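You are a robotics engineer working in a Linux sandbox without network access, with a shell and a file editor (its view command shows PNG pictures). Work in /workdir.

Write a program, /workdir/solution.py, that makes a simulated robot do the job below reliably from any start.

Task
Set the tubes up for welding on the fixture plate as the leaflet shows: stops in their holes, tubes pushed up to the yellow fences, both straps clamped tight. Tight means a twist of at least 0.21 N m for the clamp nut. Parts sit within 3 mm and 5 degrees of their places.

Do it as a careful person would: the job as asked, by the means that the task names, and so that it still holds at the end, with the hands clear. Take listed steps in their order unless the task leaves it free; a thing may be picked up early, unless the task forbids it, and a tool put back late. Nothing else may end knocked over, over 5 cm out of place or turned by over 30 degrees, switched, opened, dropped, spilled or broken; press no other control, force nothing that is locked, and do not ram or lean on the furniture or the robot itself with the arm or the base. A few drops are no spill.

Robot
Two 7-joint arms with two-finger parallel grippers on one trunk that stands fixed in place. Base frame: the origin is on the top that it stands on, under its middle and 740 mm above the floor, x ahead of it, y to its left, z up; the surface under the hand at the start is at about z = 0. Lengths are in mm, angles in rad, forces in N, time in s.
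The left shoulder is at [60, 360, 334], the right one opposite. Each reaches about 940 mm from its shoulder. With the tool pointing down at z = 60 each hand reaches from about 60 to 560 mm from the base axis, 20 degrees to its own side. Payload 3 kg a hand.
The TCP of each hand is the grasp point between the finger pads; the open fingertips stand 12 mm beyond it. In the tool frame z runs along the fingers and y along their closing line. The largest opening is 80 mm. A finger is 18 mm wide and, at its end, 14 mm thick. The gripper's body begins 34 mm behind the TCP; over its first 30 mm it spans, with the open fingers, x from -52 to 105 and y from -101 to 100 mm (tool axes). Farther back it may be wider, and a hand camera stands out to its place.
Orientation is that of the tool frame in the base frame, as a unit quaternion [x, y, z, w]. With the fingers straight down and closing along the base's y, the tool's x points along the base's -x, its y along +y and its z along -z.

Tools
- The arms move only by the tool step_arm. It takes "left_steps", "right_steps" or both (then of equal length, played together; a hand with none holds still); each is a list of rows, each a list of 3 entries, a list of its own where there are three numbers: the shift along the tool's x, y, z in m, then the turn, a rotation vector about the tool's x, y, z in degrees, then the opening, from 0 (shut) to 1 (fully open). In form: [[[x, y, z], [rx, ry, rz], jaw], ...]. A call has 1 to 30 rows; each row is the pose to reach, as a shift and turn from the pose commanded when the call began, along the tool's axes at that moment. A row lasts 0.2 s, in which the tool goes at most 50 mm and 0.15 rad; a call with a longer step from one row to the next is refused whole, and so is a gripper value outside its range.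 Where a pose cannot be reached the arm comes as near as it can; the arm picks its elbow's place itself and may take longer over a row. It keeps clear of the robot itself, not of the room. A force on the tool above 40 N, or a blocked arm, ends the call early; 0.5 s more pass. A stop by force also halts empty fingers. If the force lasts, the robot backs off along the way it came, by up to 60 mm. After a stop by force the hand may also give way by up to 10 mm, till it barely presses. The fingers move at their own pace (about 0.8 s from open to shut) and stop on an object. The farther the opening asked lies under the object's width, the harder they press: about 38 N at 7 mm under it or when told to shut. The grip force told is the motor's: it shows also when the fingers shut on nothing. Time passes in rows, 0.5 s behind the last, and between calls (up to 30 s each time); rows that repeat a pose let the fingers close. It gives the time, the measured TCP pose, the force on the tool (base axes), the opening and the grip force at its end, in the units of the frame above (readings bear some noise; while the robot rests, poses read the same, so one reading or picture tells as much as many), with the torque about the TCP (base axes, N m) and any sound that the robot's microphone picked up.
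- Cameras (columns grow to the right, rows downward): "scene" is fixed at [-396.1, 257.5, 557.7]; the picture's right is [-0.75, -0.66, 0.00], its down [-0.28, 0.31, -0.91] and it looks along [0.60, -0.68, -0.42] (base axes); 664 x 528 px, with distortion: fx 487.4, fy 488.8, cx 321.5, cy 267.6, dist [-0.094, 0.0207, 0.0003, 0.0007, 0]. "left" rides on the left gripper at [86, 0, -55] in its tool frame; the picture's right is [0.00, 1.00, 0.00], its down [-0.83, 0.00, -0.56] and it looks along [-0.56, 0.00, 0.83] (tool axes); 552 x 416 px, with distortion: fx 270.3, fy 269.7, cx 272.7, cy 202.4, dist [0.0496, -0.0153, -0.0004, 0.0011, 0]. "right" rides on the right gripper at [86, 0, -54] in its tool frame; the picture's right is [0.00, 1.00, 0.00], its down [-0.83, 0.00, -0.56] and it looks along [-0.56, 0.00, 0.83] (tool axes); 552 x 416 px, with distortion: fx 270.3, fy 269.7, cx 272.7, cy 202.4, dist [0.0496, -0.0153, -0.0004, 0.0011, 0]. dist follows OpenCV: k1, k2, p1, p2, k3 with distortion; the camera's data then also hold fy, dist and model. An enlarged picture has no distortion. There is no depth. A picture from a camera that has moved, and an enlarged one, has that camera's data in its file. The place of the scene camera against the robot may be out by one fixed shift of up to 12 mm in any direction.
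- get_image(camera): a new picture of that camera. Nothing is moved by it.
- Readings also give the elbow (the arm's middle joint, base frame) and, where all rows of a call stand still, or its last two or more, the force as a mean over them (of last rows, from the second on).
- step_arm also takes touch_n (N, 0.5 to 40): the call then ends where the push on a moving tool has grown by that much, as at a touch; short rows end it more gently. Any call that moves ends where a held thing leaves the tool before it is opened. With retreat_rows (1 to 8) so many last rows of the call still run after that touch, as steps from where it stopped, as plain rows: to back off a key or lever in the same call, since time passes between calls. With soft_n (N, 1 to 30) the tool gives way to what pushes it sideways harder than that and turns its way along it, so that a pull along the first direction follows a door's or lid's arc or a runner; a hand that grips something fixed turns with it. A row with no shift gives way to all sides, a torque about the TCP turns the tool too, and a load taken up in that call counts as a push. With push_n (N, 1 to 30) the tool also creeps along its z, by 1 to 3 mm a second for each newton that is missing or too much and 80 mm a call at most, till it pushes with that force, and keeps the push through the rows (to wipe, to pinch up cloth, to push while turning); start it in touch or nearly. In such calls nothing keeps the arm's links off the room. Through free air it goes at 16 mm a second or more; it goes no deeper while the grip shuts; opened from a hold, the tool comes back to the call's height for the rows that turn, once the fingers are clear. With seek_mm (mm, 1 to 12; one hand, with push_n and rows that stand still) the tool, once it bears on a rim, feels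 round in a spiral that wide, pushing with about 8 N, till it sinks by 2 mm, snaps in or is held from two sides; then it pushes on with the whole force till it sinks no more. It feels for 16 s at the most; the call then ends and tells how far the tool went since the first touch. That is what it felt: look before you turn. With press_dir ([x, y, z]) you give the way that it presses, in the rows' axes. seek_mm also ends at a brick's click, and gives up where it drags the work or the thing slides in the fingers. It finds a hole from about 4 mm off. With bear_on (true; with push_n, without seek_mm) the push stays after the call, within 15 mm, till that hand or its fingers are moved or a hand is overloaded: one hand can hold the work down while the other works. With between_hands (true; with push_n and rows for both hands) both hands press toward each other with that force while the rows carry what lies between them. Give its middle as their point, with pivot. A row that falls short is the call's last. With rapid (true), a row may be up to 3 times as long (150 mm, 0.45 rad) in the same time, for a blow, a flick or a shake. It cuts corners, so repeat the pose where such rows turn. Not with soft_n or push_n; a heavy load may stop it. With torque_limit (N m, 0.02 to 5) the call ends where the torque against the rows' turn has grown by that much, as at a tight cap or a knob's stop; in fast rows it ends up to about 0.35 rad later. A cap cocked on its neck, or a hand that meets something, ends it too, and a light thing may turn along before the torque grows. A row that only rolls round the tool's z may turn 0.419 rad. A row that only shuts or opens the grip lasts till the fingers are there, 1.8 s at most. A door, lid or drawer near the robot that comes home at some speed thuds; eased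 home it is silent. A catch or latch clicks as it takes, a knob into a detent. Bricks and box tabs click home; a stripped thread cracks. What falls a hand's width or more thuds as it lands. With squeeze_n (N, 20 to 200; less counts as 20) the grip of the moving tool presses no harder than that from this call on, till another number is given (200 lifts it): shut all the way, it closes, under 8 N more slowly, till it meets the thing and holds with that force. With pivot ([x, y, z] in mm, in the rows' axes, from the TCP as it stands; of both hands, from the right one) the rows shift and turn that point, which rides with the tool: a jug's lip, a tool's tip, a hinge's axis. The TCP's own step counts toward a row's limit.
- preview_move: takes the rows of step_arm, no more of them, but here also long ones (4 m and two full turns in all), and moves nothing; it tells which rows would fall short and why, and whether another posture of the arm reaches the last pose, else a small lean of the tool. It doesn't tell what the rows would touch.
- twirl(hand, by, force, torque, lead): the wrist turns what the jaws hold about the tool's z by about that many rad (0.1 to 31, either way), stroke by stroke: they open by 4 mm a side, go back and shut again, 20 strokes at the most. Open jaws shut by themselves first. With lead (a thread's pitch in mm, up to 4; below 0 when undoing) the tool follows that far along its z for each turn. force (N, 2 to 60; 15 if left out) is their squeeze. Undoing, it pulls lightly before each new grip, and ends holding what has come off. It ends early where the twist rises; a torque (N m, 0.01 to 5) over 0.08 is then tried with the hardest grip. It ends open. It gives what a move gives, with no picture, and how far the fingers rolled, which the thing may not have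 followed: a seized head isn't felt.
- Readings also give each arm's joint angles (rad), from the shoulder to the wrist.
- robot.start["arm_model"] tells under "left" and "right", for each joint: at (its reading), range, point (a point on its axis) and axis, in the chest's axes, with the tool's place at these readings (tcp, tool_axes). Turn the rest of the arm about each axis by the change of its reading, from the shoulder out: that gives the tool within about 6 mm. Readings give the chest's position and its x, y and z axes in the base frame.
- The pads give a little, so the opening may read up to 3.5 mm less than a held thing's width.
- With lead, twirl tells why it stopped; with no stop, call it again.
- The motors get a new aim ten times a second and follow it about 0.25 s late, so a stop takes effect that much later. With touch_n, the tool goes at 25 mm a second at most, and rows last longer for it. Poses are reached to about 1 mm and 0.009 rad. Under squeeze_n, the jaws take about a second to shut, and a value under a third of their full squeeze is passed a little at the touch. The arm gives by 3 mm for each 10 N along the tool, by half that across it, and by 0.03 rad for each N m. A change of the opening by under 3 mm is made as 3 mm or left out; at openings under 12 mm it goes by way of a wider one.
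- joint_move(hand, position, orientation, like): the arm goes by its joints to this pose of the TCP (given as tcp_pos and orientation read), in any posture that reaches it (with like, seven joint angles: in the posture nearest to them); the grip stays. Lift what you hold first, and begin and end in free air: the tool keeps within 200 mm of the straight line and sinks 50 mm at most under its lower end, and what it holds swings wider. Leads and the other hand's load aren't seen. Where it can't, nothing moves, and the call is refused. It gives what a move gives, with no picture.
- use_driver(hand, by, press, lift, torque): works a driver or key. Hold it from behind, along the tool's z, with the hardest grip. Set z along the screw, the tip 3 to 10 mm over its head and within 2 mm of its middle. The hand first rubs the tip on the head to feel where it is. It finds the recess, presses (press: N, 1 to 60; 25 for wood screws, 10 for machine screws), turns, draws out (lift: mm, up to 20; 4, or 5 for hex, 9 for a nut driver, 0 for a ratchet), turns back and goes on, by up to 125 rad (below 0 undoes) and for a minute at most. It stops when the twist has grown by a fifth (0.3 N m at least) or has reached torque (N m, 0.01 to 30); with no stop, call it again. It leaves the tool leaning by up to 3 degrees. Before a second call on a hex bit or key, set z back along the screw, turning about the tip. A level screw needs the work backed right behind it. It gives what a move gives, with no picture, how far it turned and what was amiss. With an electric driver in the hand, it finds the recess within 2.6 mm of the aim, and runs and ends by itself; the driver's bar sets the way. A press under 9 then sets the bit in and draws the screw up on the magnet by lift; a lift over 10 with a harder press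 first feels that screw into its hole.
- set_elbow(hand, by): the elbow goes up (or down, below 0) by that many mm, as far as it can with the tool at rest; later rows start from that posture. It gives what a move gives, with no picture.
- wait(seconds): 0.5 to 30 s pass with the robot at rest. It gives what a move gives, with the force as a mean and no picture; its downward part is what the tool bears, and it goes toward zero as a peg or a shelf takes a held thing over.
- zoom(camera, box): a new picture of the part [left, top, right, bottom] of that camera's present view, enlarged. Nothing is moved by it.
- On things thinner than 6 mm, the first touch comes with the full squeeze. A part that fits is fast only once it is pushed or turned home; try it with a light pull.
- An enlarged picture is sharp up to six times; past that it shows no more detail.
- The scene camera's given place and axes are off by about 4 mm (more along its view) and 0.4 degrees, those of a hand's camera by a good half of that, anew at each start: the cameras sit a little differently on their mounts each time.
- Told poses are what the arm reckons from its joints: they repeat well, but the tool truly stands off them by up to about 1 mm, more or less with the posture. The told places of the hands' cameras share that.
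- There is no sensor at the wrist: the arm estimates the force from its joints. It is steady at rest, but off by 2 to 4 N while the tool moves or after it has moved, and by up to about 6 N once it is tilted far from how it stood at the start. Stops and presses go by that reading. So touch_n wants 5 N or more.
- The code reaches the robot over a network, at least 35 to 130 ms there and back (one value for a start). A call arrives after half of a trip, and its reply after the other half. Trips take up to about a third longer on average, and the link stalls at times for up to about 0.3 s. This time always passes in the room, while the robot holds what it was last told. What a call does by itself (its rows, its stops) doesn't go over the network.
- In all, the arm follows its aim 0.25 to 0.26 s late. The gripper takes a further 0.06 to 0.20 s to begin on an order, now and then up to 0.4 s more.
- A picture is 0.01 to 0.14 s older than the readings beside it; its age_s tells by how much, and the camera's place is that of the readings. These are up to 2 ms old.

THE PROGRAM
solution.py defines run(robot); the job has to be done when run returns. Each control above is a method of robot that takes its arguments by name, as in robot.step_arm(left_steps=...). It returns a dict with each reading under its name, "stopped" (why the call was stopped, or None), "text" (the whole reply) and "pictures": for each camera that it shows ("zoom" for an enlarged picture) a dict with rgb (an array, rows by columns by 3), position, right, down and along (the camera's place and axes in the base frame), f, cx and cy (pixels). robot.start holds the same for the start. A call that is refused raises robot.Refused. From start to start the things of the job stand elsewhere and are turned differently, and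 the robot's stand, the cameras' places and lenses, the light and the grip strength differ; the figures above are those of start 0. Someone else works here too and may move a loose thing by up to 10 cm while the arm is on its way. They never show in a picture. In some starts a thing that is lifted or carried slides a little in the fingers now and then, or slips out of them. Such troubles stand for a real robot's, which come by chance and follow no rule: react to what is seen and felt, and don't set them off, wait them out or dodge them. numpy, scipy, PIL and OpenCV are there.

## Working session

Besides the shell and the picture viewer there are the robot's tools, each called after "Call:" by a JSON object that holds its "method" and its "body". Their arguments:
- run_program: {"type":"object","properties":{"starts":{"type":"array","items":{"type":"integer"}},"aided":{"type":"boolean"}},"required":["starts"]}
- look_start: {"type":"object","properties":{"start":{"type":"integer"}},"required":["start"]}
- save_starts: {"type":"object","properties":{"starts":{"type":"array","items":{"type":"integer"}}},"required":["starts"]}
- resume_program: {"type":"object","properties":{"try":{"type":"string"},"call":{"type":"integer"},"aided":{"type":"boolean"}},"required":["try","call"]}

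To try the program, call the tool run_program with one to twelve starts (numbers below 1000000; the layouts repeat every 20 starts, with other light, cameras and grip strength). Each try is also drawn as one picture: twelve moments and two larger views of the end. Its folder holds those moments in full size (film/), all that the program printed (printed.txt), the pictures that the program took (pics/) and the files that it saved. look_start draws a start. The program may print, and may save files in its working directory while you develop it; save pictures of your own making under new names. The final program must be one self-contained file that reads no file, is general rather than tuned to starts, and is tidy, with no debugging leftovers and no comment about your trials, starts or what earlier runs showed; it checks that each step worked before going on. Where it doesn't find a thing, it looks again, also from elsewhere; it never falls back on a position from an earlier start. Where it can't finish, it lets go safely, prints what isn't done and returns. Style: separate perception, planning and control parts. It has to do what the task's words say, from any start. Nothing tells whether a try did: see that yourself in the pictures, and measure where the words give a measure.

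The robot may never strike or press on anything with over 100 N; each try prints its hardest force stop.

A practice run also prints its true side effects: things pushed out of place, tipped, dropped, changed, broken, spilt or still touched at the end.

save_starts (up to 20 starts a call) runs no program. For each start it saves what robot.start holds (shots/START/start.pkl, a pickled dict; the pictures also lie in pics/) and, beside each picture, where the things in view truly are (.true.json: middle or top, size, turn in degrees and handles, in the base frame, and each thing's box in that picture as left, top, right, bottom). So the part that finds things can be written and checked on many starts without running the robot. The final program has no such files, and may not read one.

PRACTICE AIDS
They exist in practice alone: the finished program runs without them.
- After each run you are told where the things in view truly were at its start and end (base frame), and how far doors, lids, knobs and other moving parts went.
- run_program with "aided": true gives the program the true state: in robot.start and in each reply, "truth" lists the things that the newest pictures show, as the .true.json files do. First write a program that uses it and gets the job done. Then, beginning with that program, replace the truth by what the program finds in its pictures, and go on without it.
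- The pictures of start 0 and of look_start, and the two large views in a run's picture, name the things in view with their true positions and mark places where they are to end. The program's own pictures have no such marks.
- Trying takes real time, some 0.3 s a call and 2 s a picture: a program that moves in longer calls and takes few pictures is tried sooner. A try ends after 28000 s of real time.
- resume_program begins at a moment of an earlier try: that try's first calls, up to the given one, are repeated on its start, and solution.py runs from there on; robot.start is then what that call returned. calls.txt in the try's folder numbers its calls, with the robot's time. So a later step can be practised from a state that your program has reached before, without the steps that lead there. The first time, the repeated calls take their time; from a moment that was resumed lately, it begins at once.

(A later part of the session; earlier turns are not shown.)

```bash
cd /workdir; ls; ls runs | tail -5; cat runs/018_start9/log.txt | tail -60; cat runs/018_start9/printed.txt; wc -l src/*.py
```

```text
__pycache__
build.sh
core.py
data
data2
exp
kin1.py
lib0.py
mont.py
pics
runs
shots
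solution.py
src
start0
tools
v
017_start35
017_start36
017_start38
017_start39
018_start9
  45 stock v12 13s [6, 2, 3, 2, 2] plate [ 364.59 -364.97   20.47] clutter []
  45 == put_in stop [-150.    0.   12.]
  45 pick the stop at (79, -731) cost 0.6 0.1 0.2 (78,-731,27.9 y0 p-15) -> (215,-366,38.4 y135 p-15) open 40.0 40.0
  65   settle v13 stop m 0.31 s 1.00 d [ 0.55  1.32 -0.  ] at [  79.54 -729.54   22.  ] sd [0.46 0.28]
  65 PRINT Looking again: the stop at (79, -731) is no longer there.
  69   swing False [-0.58  0.38 -1.88  2.02  1.12  0.7  -1.79] [-0.37  0.29 -1.31  2.56  1.1   0.62 -2.31] stopped (right hand): the force on the tool passed its limit at 148 N (the readings are from after the stop); the commanded pose is now the measured one
  69 PRINT The job is not finished: the arm was stopped on its way: stopped (right hand): the force on the tool passed its limit at 148 N (the readings are from after the stop); the commanded pose is now the measured one.
Looking again: the stop at (79, -731) is no longer there.
The job is not finished: the arm was stopped on its way: stopped (right hand): the force on the tool passed its limit at 148 N (the readings are from after the 
   16 src/00_head.py
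  129 src/10_geometry.py
  151 src/20_things.py
  298 src/30_views.py
  351 src/35_survey.py
  144 src/40_arm_model.py
  158 src/45_paths.py
  353 src/50_handling.py
   83 src/60_control.py
  112 src/62_hand.py
  132 src/70_lookout.py
  234 src/80_job.py
 2161 total
```

```bash
cd /workdir; cat src/00_head.py src/10_geometry.py src/20_things.py
```

```text
"""Sets an end panel up for tack welding on the fixture plate, as the leaflet shows.

Parts: geometry, perception, planning, control and the job itself.
Lengths are in mm, angles in rad and forces in N unless a name says otherwise.
"""
import itertools
import re
from dataclasses import dataclass, field, replace
from functools import lru_cache

import cv2
import numpy as np
from scipy.optimize import least_squares
from scipy.sparse.csgraph import dijkstra
from scipy.spatial.transform import Rotation


# ======================================================================================
# Geometry
# ======================================================================================

UP = np.array([0.0, 0.0, 1.0])


class Trouble(Exception):
    """A step did not work out; the caller may try it another way."""


class Misfit(Trouble):
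    """A plan does not fit, though all things are where they are known to be."""


def unit(v):
    v = np.asarray(v, float)
    return v / np.linalg.norm(v, axis=-1, keepdims=True)


def turn_about(axis, angle):
    """Rotation matrices about coordinate axis 0, 1 or 2; angle may be an array."""
    angle = np.asarray(angle, float)
    i, j = (axis + 1) % 3, (axis + 2) % 3
    m = np.zeros(angle.shape + (3, 3))
    m[..., axis, axis] = 1.0
    m[..., i, i] = m[..., j, j] = np.cos(angle)
    m[..., j, i] = np.sin(angle)
    m[..., i, j] = -m[..., j, i]
    return m


def rot_y(angle):
    return turn_about(1, angle)


def rot_z(angle):
    return turn_about(2, angle)


def wrap(angle, period=2 * np.pi):
    return (angle + period / 2) % period - period / 2


class Pose:
    """A rigid placement: rotation matrix R and position p."""

    def __init__(self, p=(0.0, 0.0, 0.0), R=None):
        self.p = np.array(p, float)
        self.R = np.eye(3) if R is None else np.array(R, float)

    def __matmul__(self, other):
        return Pose(self.p + self.R @ other.p, self.R @ other.R)

    def __call__(self, points):
        return np.asarray(points, float) @ self.R.T + self.p

    def inverse(self):
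        return Pose(-self.R.T @ self.p, self.R.T)

    def shifted(self, shift):
        return Pose(self.p + shift, self.R)

    def nudged(self, twist):
        """Moved by a shift and a rotation vector, both along its own axes."""
        return self @ Pose(twist[:3], Rotation.from_rotvec(twist[3:]).as_matrix())

    def twist_to(self, other):
        step = self.inverse() @ other
        return np.r_[step.p, Rotation.from_matrix(step.R).as_rotvec()]

    @property
    def yaw(self):
        return float(np.arctan2(self.R[1, 0], self.R[0, 0]))


def tool_axes(yaw, pitch=0.0):
    """Fingers down. The hand camera faces along yaw; a positive pitch lifts its side."""
    return rot_z(yaw) @ np.diag([-1.0, 1.0, -1.0]) @ rot_y(pitch)


@dataclass(eq=False)
class Solid:
    """A box whose upright edges are rounded; fully rounded, it is a cylinder."""
    pose: Pose
    half: tuple
    rounding: float = 0.0

    def distance(self, points):
        d = np.abs((points - self.pose.p) @ self.pose.R) - self.half
        a, b = d[..., 0] + self.rounding, d[..., 1] + self.rounding
        flat = (np.hypot(np.maximum(a, 0), np.maximum(b, 0))
                + np.minimum(np.maximum(a, b), 0) - self.rounding)
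        return (np.hypot(np.maximum(flat, 0), np.maximum(d[..., 2], 0))
                + np.minimum(np.maximum(flat, d[..., 2]), 0))

    def bounds(self):
        reach = np.abs(self.pose.R) @ self.half
        return self.pose.p - reach, self.pose.p + reach


def block(x, y, z, frame=None):
    """The solid between the given limits along the axes of a frame."""
    limits = np.array([x, y, z], float)
    return Solid((frame or Pose()) @ Pose(limits.mean(1)), tuple(np.ptp(limits, axis=1) / 2))


def post(x, y, radius, z, frame=None):
    centre = Pose((x, y, (z[0] + z[1]) / 2))
    return Solid((frame or Pose()) @ centre, (radius, radius, (z[1] - z[0]) / 2), radius)


def box_surface(x, y, z, spacing):
    """Points on the faces of a box."""
    lines = [np.linspace(a, b, int(np.ceil(abs(b - a) / spacing)) + 1) for a, b in (x, y, z)]
    points = np.stack(np.meshgrid(*lines, indexing="ij"), -1).reshape(-1, 3)
    on_face = (points == points.min(0)) | (points == points.max(0))
    return points[on_face.any(1)]


def beads(start, end, radius, count):
    """A row of balls as rows of x, y, z, radius."""
    return np.c_[np.linspace(start, end, count), np.full(count, radius)]


def as_balls(points, radius=0.0):
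    return np.c_[points, np.full(len(points), radius)]



# ======================================================================================
# The things of the job, and the set-up that the leaflet shows
# ======================================================================================

@dataclass(frozen=True)
class Kind:
    """A sort of part. Its frame is in the middle of its body, x along a bar, z up."""
    name: str
    size: tuple
    colour: str
    count: int
    is_round: bool = False
    bore: float = 0.0

    @property
    def width(self):
        return self.size[1]

    @property
    def half(self):
        return np.array(self.size) / 2

    @property
    def turns(self):
        """Turns about its z that leave it looking the same."""
        return [Pose(R=r) for r in rot_z(np.arange(0, 6.28, np.pi / (12 if self.is_round else 1)))]


STOP = Kind("stop", (24, 24, 24), "blue", 6, is_round=True)
LONG_TUBE = Kind("long tube", (275, 25, 25), "steel", 2)
SHORT_TUBE = Kind("short tube", (124, 25, 25), "steel", 3)
STRAP = Kind("strap", (170, 22, 12), "red", 2, bore=9.5)
NUT = Kind("nut", (30, 30, 12), "brass", 2, is_round=True, bore=8.0)
KINDS = (STOP, LONG_TUBE, SHORT_TUBE, STRAP, NUT)
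PIN_RADIUS, PIN_LENGTH = 8.0, 10.0

# The plate's frame is on its top, in the hole next to the corner of the fences.
PLATE_HEIGHT = 20.0
HOLE_PITCH = 50.0
FENCE = 38.0
STUDS = [(-50.0, 0.0), (-50.0, -150.0)]
STUD_HEIGHT = 48.0
HOLES = np.array([(x, y, 0.0) for x in -HOLE_PITCH * np.arange(4)
                  for y in -HOLE_PITCH * np.arange(6) if (x, y) not in STUDS])
ACROSS = rot_z(np.pi / 2)
STOP_SEATS = [Pose((x, y, 12)) for x, y in
              ((-150, 0), (-150, -200), (-50, -50), (-50, -100), (-50, -200), (-50, -250))]
FAR_TUBE_SEAT = Pose((25.5, -99.5, 12.5), ACROSS)
NEAR_TUBE_SEAT = Pose((-123.5, -99.5, 12.5), ACROSS)
SHORT_TUBE_SEATS = [Pose((-49, y, 12.5)) for y in (25.5, -75, -225)]
STRAP_SEATS = [Pose((x, y, 31)) for x, y in STUDS]
NUT_SEATS = [Pose((x, y, 43)) for x, y in STUDS]

LEAFLET_WIDTH, LEAFLET_LENGTH, LEAFLET_DEPTH, LEAFLET_LEAN = 420.0, 306.0, 193.0, np.radians(30)
BLOCK_HALF, BLOCK_HEIGHT = (48.0, 75.0), 18.0


@dataclass(eq=False)
class Part:
    kind: Kind
    pose: Pose
    seat: Pose = None        # its place on the fixture, once it is there

    def __str__(self):
        return f"the {self.kind.name} at ({self.pose.p[0]:.0f}, {self.pose.p[1]:.0f})"

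    @property
    def is_upright(self):
        return self.pose.R[2, 2] > 0.9

    @property
    def solids(self):
        half = self.kind.half
        body = Solid(self.pose, tuple(half), half[0] if self.kind.is_round else 0.0)
        if self.kind is not STOP:
            return [body]
        return [body, post(0, 0, PIN_RADIUS, (-half[2] - PIN_LENGTH, -half[2]), self.pose)]

    @property
    def balls(self):
        """Its shape as balls, for checks against solids."""
        x, y, z = self.kind.half
        if self.kind.is_round:
            local = beads((0, 0, 0), (0, 0, -z if self.kind is STOP else 0), x + 1, 2)
        else:
            local = as_balls(box_surface((-x, x), (-y, y), (-z, z), 13))
        return np.c_[self.pose(local[:, :3]), local[:, 3]]


def resting_height(kind):
    """Of a part's middle above what it stands on."""
    return kind.half[2] + (PIN_LENGTH if kind is STOP else 0)


def lying_axes(heading):
    """A stop on its side, its top end toward the heading."""
    return rot_z(heading) @ rot_y(np.pi / 2)


def fixture_solids(plate):
    outer = FENCE + 20
    return ([block((-178, 60), (-278, 60), (-PLATE_HEIGHT, 0), plate),
             block((FENCE, outer), (-260, outer), (0, 20), plate),
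             block((-159, outer), (FENCE, outer), (0, 20), plate)]
            + [post(x, y, 4, (0, STUD_HEIGHT), plate) for x, y in STUDS]
            + [post(x, y, 6, (20, 21.5), plate) for x, y in
               ((48, 48), (48, -100), (48, -250), (-50, 48), (-150, 48))])


def leaflet_solids(foot, width=LEAFLET_WIDTH):
    """The leaning sheet and its stand; foot is the middle of its lower edge, x into it."""
    across = (-width / 2, width / 2)
    return [block((0, 130), across, (0, LEAFLET_LENGTH), foot @ Pose(R=rot_y(LEAFLET_LEAN))),
            block((0, LEAFLET_DEPTH), across, (0, 4), foot)]


def block_solid(middle):
    return block((-BLOCK_HALF[0], BLOCK_HALF[0]), (-BLOCK_HALF[1], BLOCK_HALF[1]),
                 (0, BLOCK_HEIGHT), middle)


ROBOT_BASES = [s for y in (-360, 360) for s in (
    post(60, y, 76, (0, 330)), block((-100, 65), (y - 98, y + 98), (0, 140)))] + [
    post(0, 0, 45, (0, 1500)), block((-60, 60), (-100, 100), (0, 100))]
TABLE = block((-2000, 2000), (-2000, 2000), (-100, 0))


@dataclass
class Scene:
    """What is known of the bench."""
    plate: Pose = None
    furniture: list = field(default_factory=list)
    clutter: list = field(default_factory=list)
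    parts: list = field(default_factory=list)
    bench: tuple = None      # least and greatest x and y of the bench top
    bare: np.ndarray = None  # points of it round which nothing lies

    def solids(self, without=None):
        return ([TABLE] + self.furniture + self.clutter
                + [s for part in self.parts if part is not without for s in part.solids])

    def loose(self, kind=None):
        return [part for part in self.parts if kind in (None, part.kind) and part.seat is None]

    def without(self, parts):
        return replace(self, parts=[part for part in self.parts if part not in parts])

    def seated(self, seat):
        return next((part for part in self.parts if part.seat is seat), None)
```

```bash
cd /workdir; cat src/30_views.py
```

```text
# ======================================================================================
# Perception: pictures and the outlines in them
# ======================================================================================

TUBE_CORNER = 0.6        # by which the rounding takes a tube's bright top in
FINGER_HULLS = [box_surface((-11, 11), (-1.5, 16), (-8, 14), 30),
                np.vstack([box_surface((-11, 11), (4, 16), (-6, 10), 30),
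                           box_surface((-13, 13), (8, 30), (-36, -20), 30)])]


def log_chroma(rgb):
    level = np.log(rgb + 4.0)
    return np.stack([level[..., 0] - level[..., 1], level[..., 2] - level[..., 1]], -1)


def wood_chroma(picture):
    """The bench's colour under the present light, against which other colours are told."""
    chroma = log_chroma(cv2.GaussianBlur(picture["rgb"].astype(np.float32), (0, 0), 1.5))
    chroma = chroma.reshape(-1, 2)
    warmth = chroma[:, 0] - chroma[:, 1]
    middle = np.median(chroma[warmth > np.percentile(warmth, 70)], 0)
    for _ in range(5):
        middle = np.median(chroma[np.linalg.norm(chroma - middle, axis=1) < 0.12], 0)
    return middle


def ramp(value, low, high):
    return np.clip((value - low) / (high - low), 0, 1).astype(np.float32)


class View:
    """A picture of the hand camera, with the camera's pose and maps of its colours."""

    def __init__(self, picture, tool, opening, wood, mount):
        axes = np.c_[picture["right"], picture["down"], picture["along"]]
        self.told = Pose(picture["position"], Rotation.from_matrix(axes).as_matrix())
        self.tool, self.camera = tool, self.told.nudged(mount)
        self.focal = np.array([picture["f"], picture.get("fy", picture["f"])])
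        self.centre = np.array([picture["cx"], picture["cy"]])
        self.distortion = np.array(picture.get("dist", np.zeros(5)), float)
        self.rgb = cv2.GaussianBlur(picture["rgb"].astype(np.float32), (0, 0), 0.8)
        self.light = cv2.GaussianBlur((picture["rgb"] / np.float32(255)) ** 2.2, (0, 0), 0.8)
        self.chroma = (log_chroma(self.rgb) - wood).astype(np.float32)
        red, blue = np.moveaxis(self.chroma, -1, 0)
        self.colours = {
            "blue": ramp(blue - red, 0.75, 1.05),
            "red": ramp(red, 0.3, 0.5),
            "brass": ramp(-blue, 0.14, 0.28) * ramp(-abs(red), -0.35, -0.25),
            "steel": ramp(blue - red, 0.2, 0.34) * ramp(red - blue, -0.9, -0.7),
            "wood": ramp(-abs(blue + 0.03), -0.2, -0.13) * ramp(-abs(red), -0.16, -0.09)}
        self.open = self.beside_fingers(opening)

    def beside_fingers(self, opening):
        mask = np.zeros(self.rgb.shape[:2], np.uint8)
        mask[2:-2, 2:-2] = 1
        for hull, side in itertools.product(FINGER_HULLS, (1, -1)):
            corners = self.project(self.tool((hull + (0, opening / 2, 0)) * (1, side, 1)))
            cv2.fillConvexPoly(mask, cv2.convexHull(corners.round().astype(np.int32)), 0)
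        return mask.astype(np.float32)

    @property
    def eye(self):
        return self.camera.p

    def project(self, points):
        local = (points - self.eye) @ self.camera.R
        xy = local[..., :2] / np.maximum(local[..., 2:], 0.05 * np.abs(local).sum(-1)[..., None])
        x, y = np.moveaxis(np.clip(xy, -1.3, 1.3), -1, 0)
        k1, k2, p1, p2, _ = self.distortion
        r2 = x * x + y * y
        bend = np.stack([2 * p1 * x * y + p2 * (r2 + 2 * x * x),
                         2 * p2 * x * y + p1 * (r2 + 2 * y * y)], -1)
        return (xy * (1 + k1 * r2 + k2 * r2 * r2)[..., None] + bend) * self.focal + self.centre

    def rays(self, pixels):
        """Directions through the pixels, in the camera's own axes."""
        xy = ((np.asarray(pixels, float) - self.centre) / self.focal).reshape(-1, 1, 2)
        xy = cv2.undistortPoints(xy, np.eye(3), self.distortion).reshape(-1, 2)
        return np.c_[xy, np.ones(len(xy))]

    def sample(self, points, *images):
        """The images' values at a two-dimensional array of points; zero outside the picture."""
        pixels = self.project(points).astype(np.float32)
        return [cv2.remap(image, pixels, None, cv2.INTER_LINEAR) for image in images]

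    def pixel_size(self, points):
        return np.linalg.norm(points - self.eye, axis=-1) / self.focal[0]

    def sees(self, points, solids):
        """Which points are in the picture, with neither fingers nor solids before them."""
        seen = self.sample(points[None], self.open)[0][0] > 0.99
        back = self.eye - points[seen]
        seen[seen] = free_run(points[seen], unit(back), solids) > np.linalg.norm(back, axis=1)
        return seen

    def clear_of(self, solids, floor=0.0):
        """The mask of the picture where it looks past fingers and solids down to a level."""
        rows, columns = self.open.shape
        pixels = np.stack(np.meshgrid(np.arange(1.5, columns, 4), np.arange(1.5, rows, 4)), -1)
        ways = unit(self.rays(pixels.reshape(-1, 2))) @ self.camera.R.T
        run = np.minimum(free_run(self.eye[None], ways, solids), 5000)
        clear = (self.eye[2] + run * ways[:, 2] < floor + 0.5).reshape(pixels.shape[:2])
        clear = cv2.resize(clear.astype(np.float32), (columns, rows))
        return cv2.erode((clear > 0.9) * self.open, np.ones((3, 3)))


def on_level(camera, rays, z):
    """Where the rays of a camera meet the level z."""
    rays = rays @ camera.R.T
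    return camera.p + rays * ((z - camera.p[2]) / rays[:, 2:])


def free_run(starts, directions, solids):
    """How far each ray runs before it meets one of the solids."""
    run = np.full(len(directions), np.inf)
    for solid in solids:
        half = np.array(solid.half)
        start, way = (starts - solid.pose.p) @ solid.pose.R, directions @ solid.pose.R + 1e-9
        a, b = (-half - start) / way, (half - start) / way
        enter, leave = np.maximum(np.minimum(a, b).max(1), 0.5), np.maximum(a, b).min(1)
        if solid.rounding:
            flat = (way[:, :2] ** 2).sum(1)
            nearest = np.clip(-(start[:, :2] * way[:, :2]).sum(1) / flat, enter, leave)
            miss = np.linalg.norm(start[:, :2] + nearest[:, None] * way[:, :2], axis=1)
            leave = np.where(miss < half[0], leave, -1)
        run = np.where(enter < leave, np.minimum(run, enter), run)
    return run


@dataclass
class Edges:
    """Points on edges, with the direction across each edge as the eye sees it."""
    points: np.ndarray
    across: np.ndarray       # away from the thing
    outer: np.ndarray        # whether the background lies beyond the edge

    def __getitem__(self, chosen):
        return Edges(self.points[chosen], self.across[chosen], self.outer[chosen])

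    @staticmethod
    def joined(pieces):
        return Edges(*(np.concatenate([getattr(piece, name) for piece in pieces])
                       for name in ("points", "across", "outer")))


def edge_piece(frame, eye, points, along, away, outer):
    """Edge points given in a frame, from the direction along the edge and one away from it."""
    across = unit(np.cross(along, points - frame.inverse()(eye)))
    across = across * np.sign((across * away).sum(-1, keepdims=True) + 1e-9)
    return Edges(frame(points), across @ frame.R.T, np.broadcast_to(outer, len(points)))


def circle(count):
    angles = np.arange(count) * 2 * np.pi / count
    return np.c_[np.cos(angles), np.sin(angles), np.zeros(count)]


def cylinder_edges(solid, eye):
    radius, _, half = solid.half
    local, radial, pieces = solid.pose.inverse()(eye), circle(28), []
    side_seen = radial @ local > radius
    for end in (1, -1):
        end_seen = end * local[2] > half
        piece = edge_piece(solid.pose, eye, radius * radial + end * half * UP, np.cross(UP, radial),
                           radial + end * UP, True)
        pieces.append(piece[side_seen != end_seen])
    if np.hypot(*local[:2]) > radius:
        spread = np.arccos(radius / np.hypot(*local[:2]))
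        for angle in np.arctan2(local[1], local[0]) + np.array([spread, -spread]):
            away = rot_z(angle)[:, 0]
            line = radius * away + np.outer(np.arange(1.5 - half, half - 1, 3), UP)
            pieces.append(edge_piece(solid.pose, eye, line, UP, away, True))
    return Edges.joined(pieces)


def bar_edges(solid, eye):
    """The outline of a box."""
    half, local, axes, pieces = np.array(solid.half), solid.pose.inverse()(eye), np.eye(3), []
    for k, a, b in itertools.product(range(3), (1, -1), (1, -1)):
        i, j = (k + 1) % 3, (k + 2) % 3
        if (a * local[i] > half[i]) != (b * local[j] > half[j]):
            away = a * axes[i] + b * axes[j]
            spots = np.linspace(-1, 1, (int(half[0] / 3), 7, 3)[k]) * (half[k] - 2)
            pieces.append(edge_piece(solid.pose, eye, away * half + np.outer(spots, axes[k]),
                                     axes[k], away, True))
    return Edges.joined(pieces)


def top_edges(solid, eye):
    """The edges of a tube's top; its sides mirror the bench and cannot be told from it."""
    (length, width, height), (x, y, _), pieces = solid.half, np.eye(3), []
    for side in (1, -1):
        line = np.outer(np.linspace(4 - length, length - 4, int(length / 3)), x)
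        corner = (0, side * (width - TUBE_CORNER), height - TUBE_CORNER)
        pieces.append(edge_piece(solid.pose, eye, line + corner, x, side * y, True))
        line = np.outer(np.linspace(4 - width, width - 4, 7), y)
        pieces.append(edge_piece(solid.pose, eye, line + (side * length, 0, height), y, side * x,
                                 side * solid.pose.inverse()(eye)[0] < length))
    return Edges.joined(pieces)


def bore_edges(frame, eye, radius, count=16):
    """The rim of a hole round the frame's origin."""
    radial = circle(count)
    return edge_piece(frame, eye, radius * radial, np.cross(UP, radial), -radial, False)


def part_edges(part, eye):
    kind, solids = part.kind, part.solids
    if kind is STOP:
        pieces = []
        for solid, other in (solids, solids[::-1]):
            piece = cylinder_edges(solid, eye)
            beyond = piece.points + 1.5 * piece.across
            way = unit(eye - beyond)
            pieces.append(piece[np.isinf(free_run(beyond - 60 * way, way, [other]))])
        return Edges.joined(pieces)
    outline = cylinder_edges if kind.is_round else bar_edges if kind is STRAP else top_edges
    pieces = [outline(solids[0], eye)]
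    if kind.bore:
        pieces.append(bore_edges(part.pose @ Pose(kind.half[2] * UP), eye, kind.bore / 2))
    return Edges.joined(pieces)


def find_edges(view, edges, colour, reach):
    """How far across from each expected edge the picture has one, and whether it has one."""
    pixel = view.pixel_size(edges.points)
    count = int(np.clip(2 * reach / np.median(pixel), 5, 60))
    steps = np.arange(-count - 4, count + 5) / 2
    line = edges.points[:, None] + (pixel[:, None] * steps)[..., None] * edges.across[:, None]
    light, chroma, inside, free = view.sample(line, view.light, view.chroma,
                                              view.colours[colour or "steel"], view.open)
    slope = np.linalg.norm(light[:, 5:-3] - light[:, 3:-5], axis=-1)
    contrast = slope / (light[:, 4:-4].mean(-1) + 0.02)
    fitting = (free[:, :-8] > 0.99) & (free[:, 8:] > 0.99)
    if colour:
        ends = 1 - (0.6 if colour == "steel" else 0.9) * inside[:, 8:] * edges.outer[:, None]
        fitting = fitting * inside[:, :-8] * ends
    if colour not in (None, "steel"):
        change = np.linalg.norm(chroma[:, 5:-3] - chroma[:, 3:-5], axis=-1)[edges.outer]
        slope[edges.outer], contrast[edges.outer] = change, 2 * change
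    peak = np.zeros(slope.shape, bool)
    peak[:, 1:-1] = (slope[:, 1:-1] >= slope[:, :-2]) & (slope[:, 1:-1] >= slope[:, 2:])
    strength = np.minimum(contrast, 0.7) * fitting * peak
    best = (strength * np.exp(-(steps[4:-4] * 2 / count) ** 2)).argmax(1).clip(1, 2 * count - 1)
    rows = np.arange(len(best))
    before, at, after = (slope[rows, best + d] for d in (-1, 0, 1))
    between_samples = np.clip((before - after) / (2 * (before - 2 * at + after) - 1e-9), -0.5, 0.5)
    return (best - count + between_samples) / 2 * pixel, strength[rows, best] > 0.055


@dataclass
class Fit:
    part: Part
    match: float             # the share of the outline in view that the pictures bear out
    seen: float              # the share of the outline that is in view, in the best picture
    spread: np.ndarray       # standard deviations of its shifts and turns


def fit_part(part, views, solids, freedom, reach, axes=None):
    """Moves a part till its outline matches the views.

    freedom holds standard deviations for shifts and turns along the axes given.
    """
    axes, freedom = np.eye(3) if axes is None else axes, np.array(freedom, float)
    pose, moved = part.pose, np.zeros(6)
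    solids = [s for s in solids if s.distance(pose.p) < 350]
    for share in (1, 1, 0.6, 0.35, 0.2, 0):
        rows, gaps, found, sizes, outer, seen = [], [], [], [], [], 0.0
        for view in views:
            edges = part_edges(Part(part.kind, pose), view.eye)
            pixel = view.pixel_size(edges.points)[:, None]
            visible = view.sees(edges.points + 2 * pixel * edges.across + 0.5 * UP, solids)
            visible &= view.sees(edges.points - 2 * pixel * edges.across, [])
            seen = max(seen, visible[edges.outer].mean())
            if visible.sum() >= 4:
                edges = edges[visible]
                gap, is_there = find_edges(view, edges, part.kind.colour, reach * share)
                rows.append(np.c_[edges.across @ axes,
                                  np.cross(edges.points - pose.p, edges.across) @ axes])
                gaps, found = gaps + [gap], found + [is_there]
                sizes, outer = sizes + [pixel[visible, 0]], outer + [edges.outer]
        if not rows:
            return Fit(part, 0.0, seen, freedom)
        rows, gaps, found, sizes, outer = map(np.concatenate, (rows, gaps, found, sizes, outer))
        noise, step = 0.25 + 0.6 * sizes, np.zeros(6)
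        for width in (noise + reach * share, noise + 0.4 * reach * share, noise + 0.2 * reach * share):
            weight = found / noise ** 2 / (1 + ((gaps - rows @ step) / width) ** 2) ** 2 / 4
            stiffness = rows.T @ (weight[:, None] * rows) + np.diag(1 / freedom ** 2)
            step = np.linalg.solve(stiffness, rows.T @ (weight * gaps) - moved / freedom ** 2)
        moved += step
        pose = Pose(pose.p + axes @ step[:3],
                    Rotation.from_rotvec(axes @ step[3:]).as_matrix() @ pose.R)
    close = found & (np.abs(gaps - rows @ step) < 2.2 * noise)
    return Fit(Part(part.kind, pose, part.seat), close[outer].mean() if outer.any() else 0.0, seen,
               np.sqrt(np.diag(np.linalg.inv(stiffness))))
```

```bash
cd /workdir; cat src/35_survey.py
```

```text
# ======================================================================================
# Perception: the plate, the bench and the parts on it
# ======================================================================================

HOLE_RADIUS = 8.0
BLOCK_HOLES = np.array([(x, y, 0.0) for x in (-25, 25) for y in (-50, 0, 50)])
CELL = 2.0
MAP_X, MAP_Y = np.arange(-100, 900, CELL), np.arange(-1200, 400, CELL)
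TALLEST = 280.0          # that a thing on the bench is taken to be
WORK_WIDTH = 500.0       # of the job's share of the bench, left of the plate
WALL_GAP = 4.0           # behind the bench's edge
ON_A_LEVEL = (20, 20, 1e-3, 1e-4, 1e-4, 0.3)


def dark_spots(view):
    """Where the picture has holes, at the level of the plate."""
    grey = view.rgb.mean(2)
    dark = (grey < 0.6 * cv2.medianBlur(grey.astype(np.uint8), 31)) & (view.open > 0)
    _, _, stats, centres = cv2.connectedComponentsWithStats(dark.astype(np.uint8))
    places = on_level(view.camera, view.rays(centres), PLATE_HEIGHT)
    width, height, area = (stats[:, 2:] * view.pixel_size(places)[:, None] ** np.array([1, 1, 2])).T
    return places[(area > 80) & (area < 480) & (np.maximum(width, height) < 30)]


def match_holes(spots, pattern, least):
    """The pose at which most holes of a pattern lie on spots, or None."""
    best, most = None, least - 1
    apart = np.linalg.norm(spots[:, None] - spots[None], axis=-1)
    for i, j in zip(*np.nonzero(np.abs(apart - HOLE_PITCH) < 4)):
        turn = rot_z(np.arctan2(*(spots[j] - spots[i])[1::-1]))
        turned = pattern @ turn.T
        holes = spots[i] - turned[:, None] + turned[None]
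        gaps = np.linalg.norm(holes[:, :, None] - spots, axis=-1)
        counts = (gaps.min(2) < 8).sum(1)
        if counts.max() > most:
            most, gaps = counts.max(), gaps[counts.argmax()]
            near = gaps.min(1) < 8
            best = rigid_fit(pattern[near], spots[gaps.argmin(1)[near]])
    return best


def rigid_fit(model, measured):
    """The level pose that brings model points closest to measured ones."""
    a, b = model - model.mean(0), measured - measured.mean(0)
    turn = rot_z(np.arctan2(np.cross(a, b)[:, 2].sum(), (a * b)[:, :2].sum()))
    return Pose(measured.mean(0) - turn @ model.mean(0), turn)


def find_plate(views):
    for view in views:
        plate = match_holes(dark_spots(view), HOLES, 19)
        if plate is not None:
            return plate
    return None


def find_block(views, plate):
    for view in views:
        spots = dark_spots(view)
        middle = match_holes(spots[fixture_solids(plate)[0].distance(spots) > 15], BLOCK_HOLES, 6)
        if middle is not None:
            return block_solid(Pose(middle.p * (1, 1, 0), middle.R))
    return None


def measure_holes(view, plate, solids, reach):
    """The plate's holes that the view shows clearly: their places on it and in the room."""
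    known, measured = [], []
    for hole in HOLES:
        frame = plate @ Pose(hole)
        if not view.sees(frame(circle(8) * (HOLE_RADIUS + 2) + UP), solids).all():
            continue
        for search in (reach, reach / 2, 1.0):
            edges = bore_edges(frame, view.eye, HOLE_RADIUS, 24)
            gaps, found = find_edges(view, edges, None, search)
            radial = unit(edges.points - frame.p)
            rows = np.c_[edges.across[:, :2], (edges.across * radial).sum(1)]
            answer = np.linalg.lstsq(rows[found], gaps[found], rcond=None)[0]
            frame = frame.shifted((*answer[:2], 0))
        scatter = np.std(rows @ answer - gaps) / view.pixel_size(frame.p)
        if found.sum() > 21 and abs(answer[2]) < 1.5 and scatter < 0.45:
            known.append(hole)
            measured.append(frame.p)
    return np.reshape(known, (-1, 3)), np.reshape(measured, (-1, 3))


def calibrate(views, plate):
    """Fits the camera's mount and the plate's pose to the holes seen from several sides."""

    def placed(x):
        return plate.shifted(x[6:9]) @ Pose(R=rot_z(x[9]))

    def errors(x):
        out = [x[:3] / 2.5, x[3:6] / 0.005, x[8:9] / 0.5]
        for view, known, rays in sights:
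            gaps = on_level(view.told.nudged(x[:6]), rays, placed(x).p[2]) - placed(x)(known)
            gaps = gaps[:, :2] / (0.15 + view.eye[2] / 1500)
            out += [gaps.mean(0), (gaps - gaps.mean(0)).ravel()]
        return np.concatenate(out)

    x = np.zeros(10)
    for reach in (5.0, 5.0, 3.0):
        sights = []
        for view in views:
            known, measured = measure_holes(view, placed(x), fixture_solids(placed(x)), reach)
            if len(known) >= 4:
                sights.append((view, known, view.rays(view.project(measured))))
        if len(sights) < 3:
            raise Trouble("the plate's holes are not seen clearly")
        x = least_squares(errors, x, x_scale=[1, 1, 1, .005, .005, .005, 1, 1, 1, .005]).x
        for view in views:
            view.camera = view.told.nudged(x[:6])
    return x[:6], placed(x)


def map_points(z):
    return np.stack(np.broadcast_arrays(MAP_X[:, None], MAP_Y[None], float(z)), -1)


def disc(diameter):
    return cv2.getStructuringElement(cv2.MORPH_ELLIPSE, (int(diameter) | 1,) * 2)


def bare_wood(view):
    """Where the picture shows wood, without the specks that the leaflet's prints give."""
    return cv2.morphologyEx(view.colours["wood"], cv2.MORPH_OPEN, disc(7)) * view.open


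def wood_map(views):
    """Where any view shows the bench top, and where any view reaches."""
    points = map_points(0)
    return np.max([view.sample(points, bare_wood(view), view.open) for view in views], 0) > 0.5


def colour_map(views, masks, colour, z):
    """How far the views agree that the level z has the colour; one half where none tells."""
    points, total, weight = map_points(z), 0.5e-4, 1e-4
    for view, mask in zip(views, masks):
        value, free = view.sample(points, view.colours[colour], mask)
        share = free * (0.1 + unit(view.eye - points)[..., 2] ** 4)
        total, weight = total + share * value, weight + share
    return (total / weight).astype(np.float32)


def footprint(solids, z, margin):
    """The map of where the solids come within the margin at the level z."""
    points, covered = map_points(z), np.zeros((len(MAP_X), len(MAP_Y)), bool)
    for solid in solids:
        low, high = solid.bounds()
        near = np.ix_((MAP_X > low[0] - margin) & (MAP_X < high[0] + margin),
                      (MAP_Y > low[1] - margin) & (MAP_Y < high[1] + margin))
        covered[near] |= solid.distance(points[near]) < margin
    return covered


def blobs(mask, thinnest):
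    """The patches of a map that are at least that thick, each as its points."""
    count, labels = cv2.connectedComponents(
        cv2.morphologyEx(mask.astype(np.uint8), cv2.MORPH_OPEN, disc(thinnest / CELL)))
    points = map_points(0)
    return [points[labels == k] for k in range(1, count)]


def find_bench(views):
    """The limits in x and y of the bench top that has been seen."""
    top = np.vstack([b for b in blobs(wood_map(views)[0], 14) if len(b) > 2500])
    limits = np.array([np.sort(top[:, k])[[60, -60]] for k in (0, 1)])
    for axis, side, outward in ((0, 1, 1), (1, 0, -1)):
        line = np.zeros((200, 3))
        line[:, axis], line[:, 1 - axis] = limits[axis, side], np.linspace(*limits[1 - axis], 200)
        limits[axis, side] += outward * wood_edge(views, line, outward * np.eye(3)[axis])
    return limits


def wood_edge(views, line, outward):
    """How far outward of a line the wood ends; nothing where no view shows its end."""
    steps, ends = np.arange(-12, 12, 0.5) + 0.25, []
    for view in views:
        wood, free = view.sample(line[:, None] + steps[:, None] * outward,
                                 view.colours["wood"], view.open)
        clean = (free.min(1) > 0.99) & (wood[:, :8].min(1) > 0.9) & (wood[:, -8:].max(1) < 0.1)
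        clean &= unit(view.eye - line)[:, 2] > 0.8
        ends += list(wood[clean].sum(1) / 2 - 12)
    return np.median(ends) if len(ends) > 10 else -WALL_GAP


def wall_solids(bench):
    back, right = bench[0][1] + WALL_GAP, bench[1][0] - WALL_GAP
    return [block((-2000, 2000), (right - 500, right), (0, 2000)),
            block((back, back + 500), (-2000, 2000), (0, 2000))]


def on_bench(bench, margin):
    (near, back), (right, left) = bench
    return np.outer((MAP_X > near + margin) & (MAP_X < back - margin),
                    (MAP_Y > right + margin) & (MAP_Y < left - margin))


def find_leaflets(views, bench, known):
    """Leaflets hide wide patches of the bench, with a straight front edge of bright paper."""
    wood, reached = wood_map(views)
    hidden = reached & ~wood & on_bench(bench, 6) & ~footprint(known, 5, 8)
    solids = []
    for patch in blobs(hidden, 70):
        ys = np.unique(patch[:, 1])
        front = np.array([patch[patch[:, 1] == y, 0].min() for y in ys]) - CELL / 2
        straight = np.abs(front - np.median(front)) < 25
        for tolerance in (8, 3, 3):
            if straight.sum() >= 25:
                line = np.polyfit(ys[straight], front[straight], 1)
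                straight = np.abs(np.polyval(line, ys) - front) < tolerance
        if straight.sum() >= 25:
            foot = Pose((line[1], 0, 0), rot_z(-np.arctan(line[0])))
            local = foot.inverse()(patch)
            across = local[local[:, 0] < 50, 1]
            foot, width = foot @ Pose((0, (across.min() + across.max()) / 2, 0)), np.ptp(across) + 4
            if looks_like_paper(views, foot, width):
                solids += leaflet_solids(foot, width)
    return solids


def looks_like_paper(views, foot, width):
    sheet = foot @ Pose(R=rot_y(LEAFLET_LEAN))
    points = sheet(box_surface((0, 0), (-width / 2, width / 2), (5, 100), 8))[None]
    bright = []
    for view in views:
        rgb, neutral, free = view.sample(points, view.rgb, view.colours["steel"], view.open)
        level = np.median(view.rgb[view.colours["wood"] > 0.9])
        bright += list(((rgb.mean(-1) > level) & (neutral > 0.5))[free > 0.99])
    return len(bright) > 0 and np.mean(bright) > 0.3


def find_clutter(views, bench, known):
    """Boxes round whatever else stands on the bench, as high as its outlines allow."""
    solids, woods = [], [bare_wood(view) for view in views]

    def filled(points):
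        strange, wood = np.moveaxis([view.sample(points, layer, wood) for view, layer, wood
                                     in zip(views, unexplained, woods)], 1, 0) > 0.5
        return (strange.sum(0) >= 2) & ~wood.any(0)

    for z in (10, 40, 115):
        unexplained = [(1 - v.colours["wood"]) * v.clear_of(known + solids) for v in views]
        free = on_bench(bench, 6) & ~footprint(known, 3, 10)
        for patch in blobs(filled(map_points(z)) & free, 16):
            centre, size, degrees = cv2.minAreaRect(patch[:, :2].astype(np.float32))
            top = z + 4
            while top < TALLEST and filled(patch[None, ::3][:, :30000] + top * UP).mean() > 0.8:
                top += 4
            solids.append(Solid(Pose((*centre, top / 2), rot_z(np.radians(degrees))),
                                (size[0] / 2 + 5, size[1] / 2 + 5, top / 2)))
    return solids


def rounded(values, radius):
    kernel = disc(2 * radius / CELL).astype(np.float32)
    return cv2.filter2D(values, -1, kernel / kernel.sum())


def likeness(values, kind):
    """For each cell, how well a part of the kind would explain the map there, and its yaw."""
    length, width = kind.size[:2]
    if kind.is_round:
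        inside, around = rounded(values, width / 2 - 2), rounded(values, width / 2 + 10)
        return 1.2 * inside - 0.5 * around, np.zeros(values.shape)
    best, yaws = np.zeros(values.shape, np.float32), np.zeros(values.shape)
    reach = int(length / 2 + 16) // int(CELL)
    grid = CELL * np.stack(np.mgrid[-reach:reach + 1, -reach:reach + 1], -1)
    for yaw in np.arange(0, np.pi, 12 / length):
        along, across = np.moveaxis(np.abs(grid @ rot_z(yaw)[:2, :2]) - kind.half[:2], -1, 0)
        zones = [(along < -2) & (across < -2), (along < 0) & (abs(across - 6) < 3),
                 (across < -2) & (abs(along - 7) < 4)]
        kernel = sum(weight * zone / zone.sum() for weight, zone in zip((1, -0.5, -0.5), zones))
        score = cv2.filter2D(values, -1, kernel.astype(np.float32))
        yaws[score > best], best = yaw, np.maximum(score, best)
    return best, yaws


def guesses(values, kind, floor):
    """Poses at which the map suggests a part, the likeliest first."""
    score, yaws = likeness(values, kind)
    peaks = np.argwhere((score > 0.6) & (score >= cv2.dilate(score, disc(9))))
    return [Pose((MAP_X[i], MAP_Y[j], floor + resting_height(kind)), rot_z(yaws[i, j]))
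            for i, j in sorted(peaks, key=lambda cell: -score[tuple(cell)])[:40]]


def overlap(a, b):
    """Whether two parts would take up the same room."""
    return any(solid.distance(other.pose(np.outer(np.linspace(-0.8, 0.8, 25), (x, 0, 0)))).min()
               < 0.3 * z for one, other in ((a, b), (b, a)) for solid in one.solids
               for x, _, z in [other.kind.half])


def settle(part, views, solids, reach=6.0):
    """Fits a part that rests on a level; a stop may stand or lie."""
    near = sorted(views, key=lambda v: -unit(v.eye - part.pose.p)[2] - 2 * v.sees(
        part.pose.p[None] + 30 * UP, solids)[0])[:3]
    fits = [fit_part(part, near, solids, ON_A_LEVEL, reach)]
    if part.kind is STOP and fits[0].match < 0.85:
        floor = PLATE_HEIGHT * (part.pose.p[2] > 28)
        x, y, _ = fits[0].part.pose.p
        poses = [Pose((x, y, floor + resting_height(STOP)))] + [
            Pose((x, y, floor + STOP.half[0]), lying_axes(heading))
            for heading in np.arange(8) * np.pi / 4]
        fits += [fit_part(Part(STOP, pose), near, solids, ON_A_LEVEL, 8.0) for pose in poses]
    return max(fits, key=lambda fit: fit.match + 0.08 * fit.part.is_upright)


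def find_parts(views, scene):
    """The loose parts that the views show, on the bench or on the plate."""
    found, seated = [], [part for part in scene.parts if part.seat is not None]
    fixed = scene.furniture + ROBOT_BASES + [s for part in seated for s in part.solids]
    plate_top = footprint(fixture_solids(scene.plate)[:1], 10, 0.1)
    for floor in (0.0, PLATE_HEIGHT):
        masks = [view.clear_of(fixed, floor) for view in views]
        for kind in KINDS:
            if floor and kind.colour == "steel":
                continue
            z = floor + (20 if kind is STOP else kind.size[2] - 1)
            values = colour_map(views, masks, kind.colour, z)
            values *= on_bench(scene.bench, -2) & (plate_top == bool(floor))
            values *= MAP_Y < scene.plate.p[1] + WORK_WIDTH
            values *= ~footprint(fixed + [s for p in found for s in p.solids], floor + 8, 1)
            for pose in guesses(values, kind, floor):
                if not any(overlap(Part(kind, pose), other) for other in found + seated):
                    others = fixed + [s for part in found for s in part.solids]
                    fit = settle(Part(kind, pose), views, others)
                    if fit.match > 0.65 and fit.seen > 0.4:
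                        found.append(fit.part)
    return found


def plate_shift(view, scene):
    """By how much the plate's holes lie off their known places, as this posture has it."""
    known, measured = measure_holes(view, scene.plate, scene.solids(), 2.0)
    return np.median(measured - scene.plate(known), 0) if len(known) >= 2 else np.zeros(3)


def fit_held(part, views):
    """Fits a part between the jaws: it can slide along the pads and turn about their line."""
    return fit_part(part, views, [], (4, 0.5, 3, 0.008, 0.1, 0.008), 6.0, views[0].tool.R)


def find_bare_bench(views, scene):
    """Points on a grid round which the bench top, or a loose part that lay on it, was seen."""
    lain_on = footprint([s for part in scene.loose() for s in part.solids], 8, 10)
    top = (wood_map(views)[0] | lain_on) & (MAP_Y < scene.plate.p[1] + WORK_WIDTH - 150)
    top = cv2.erode(top.astype(np.uint8), disc(60 / CELL)) > 0
    return map_points(0)[::12, ::12][top[::12, ::12]]
```

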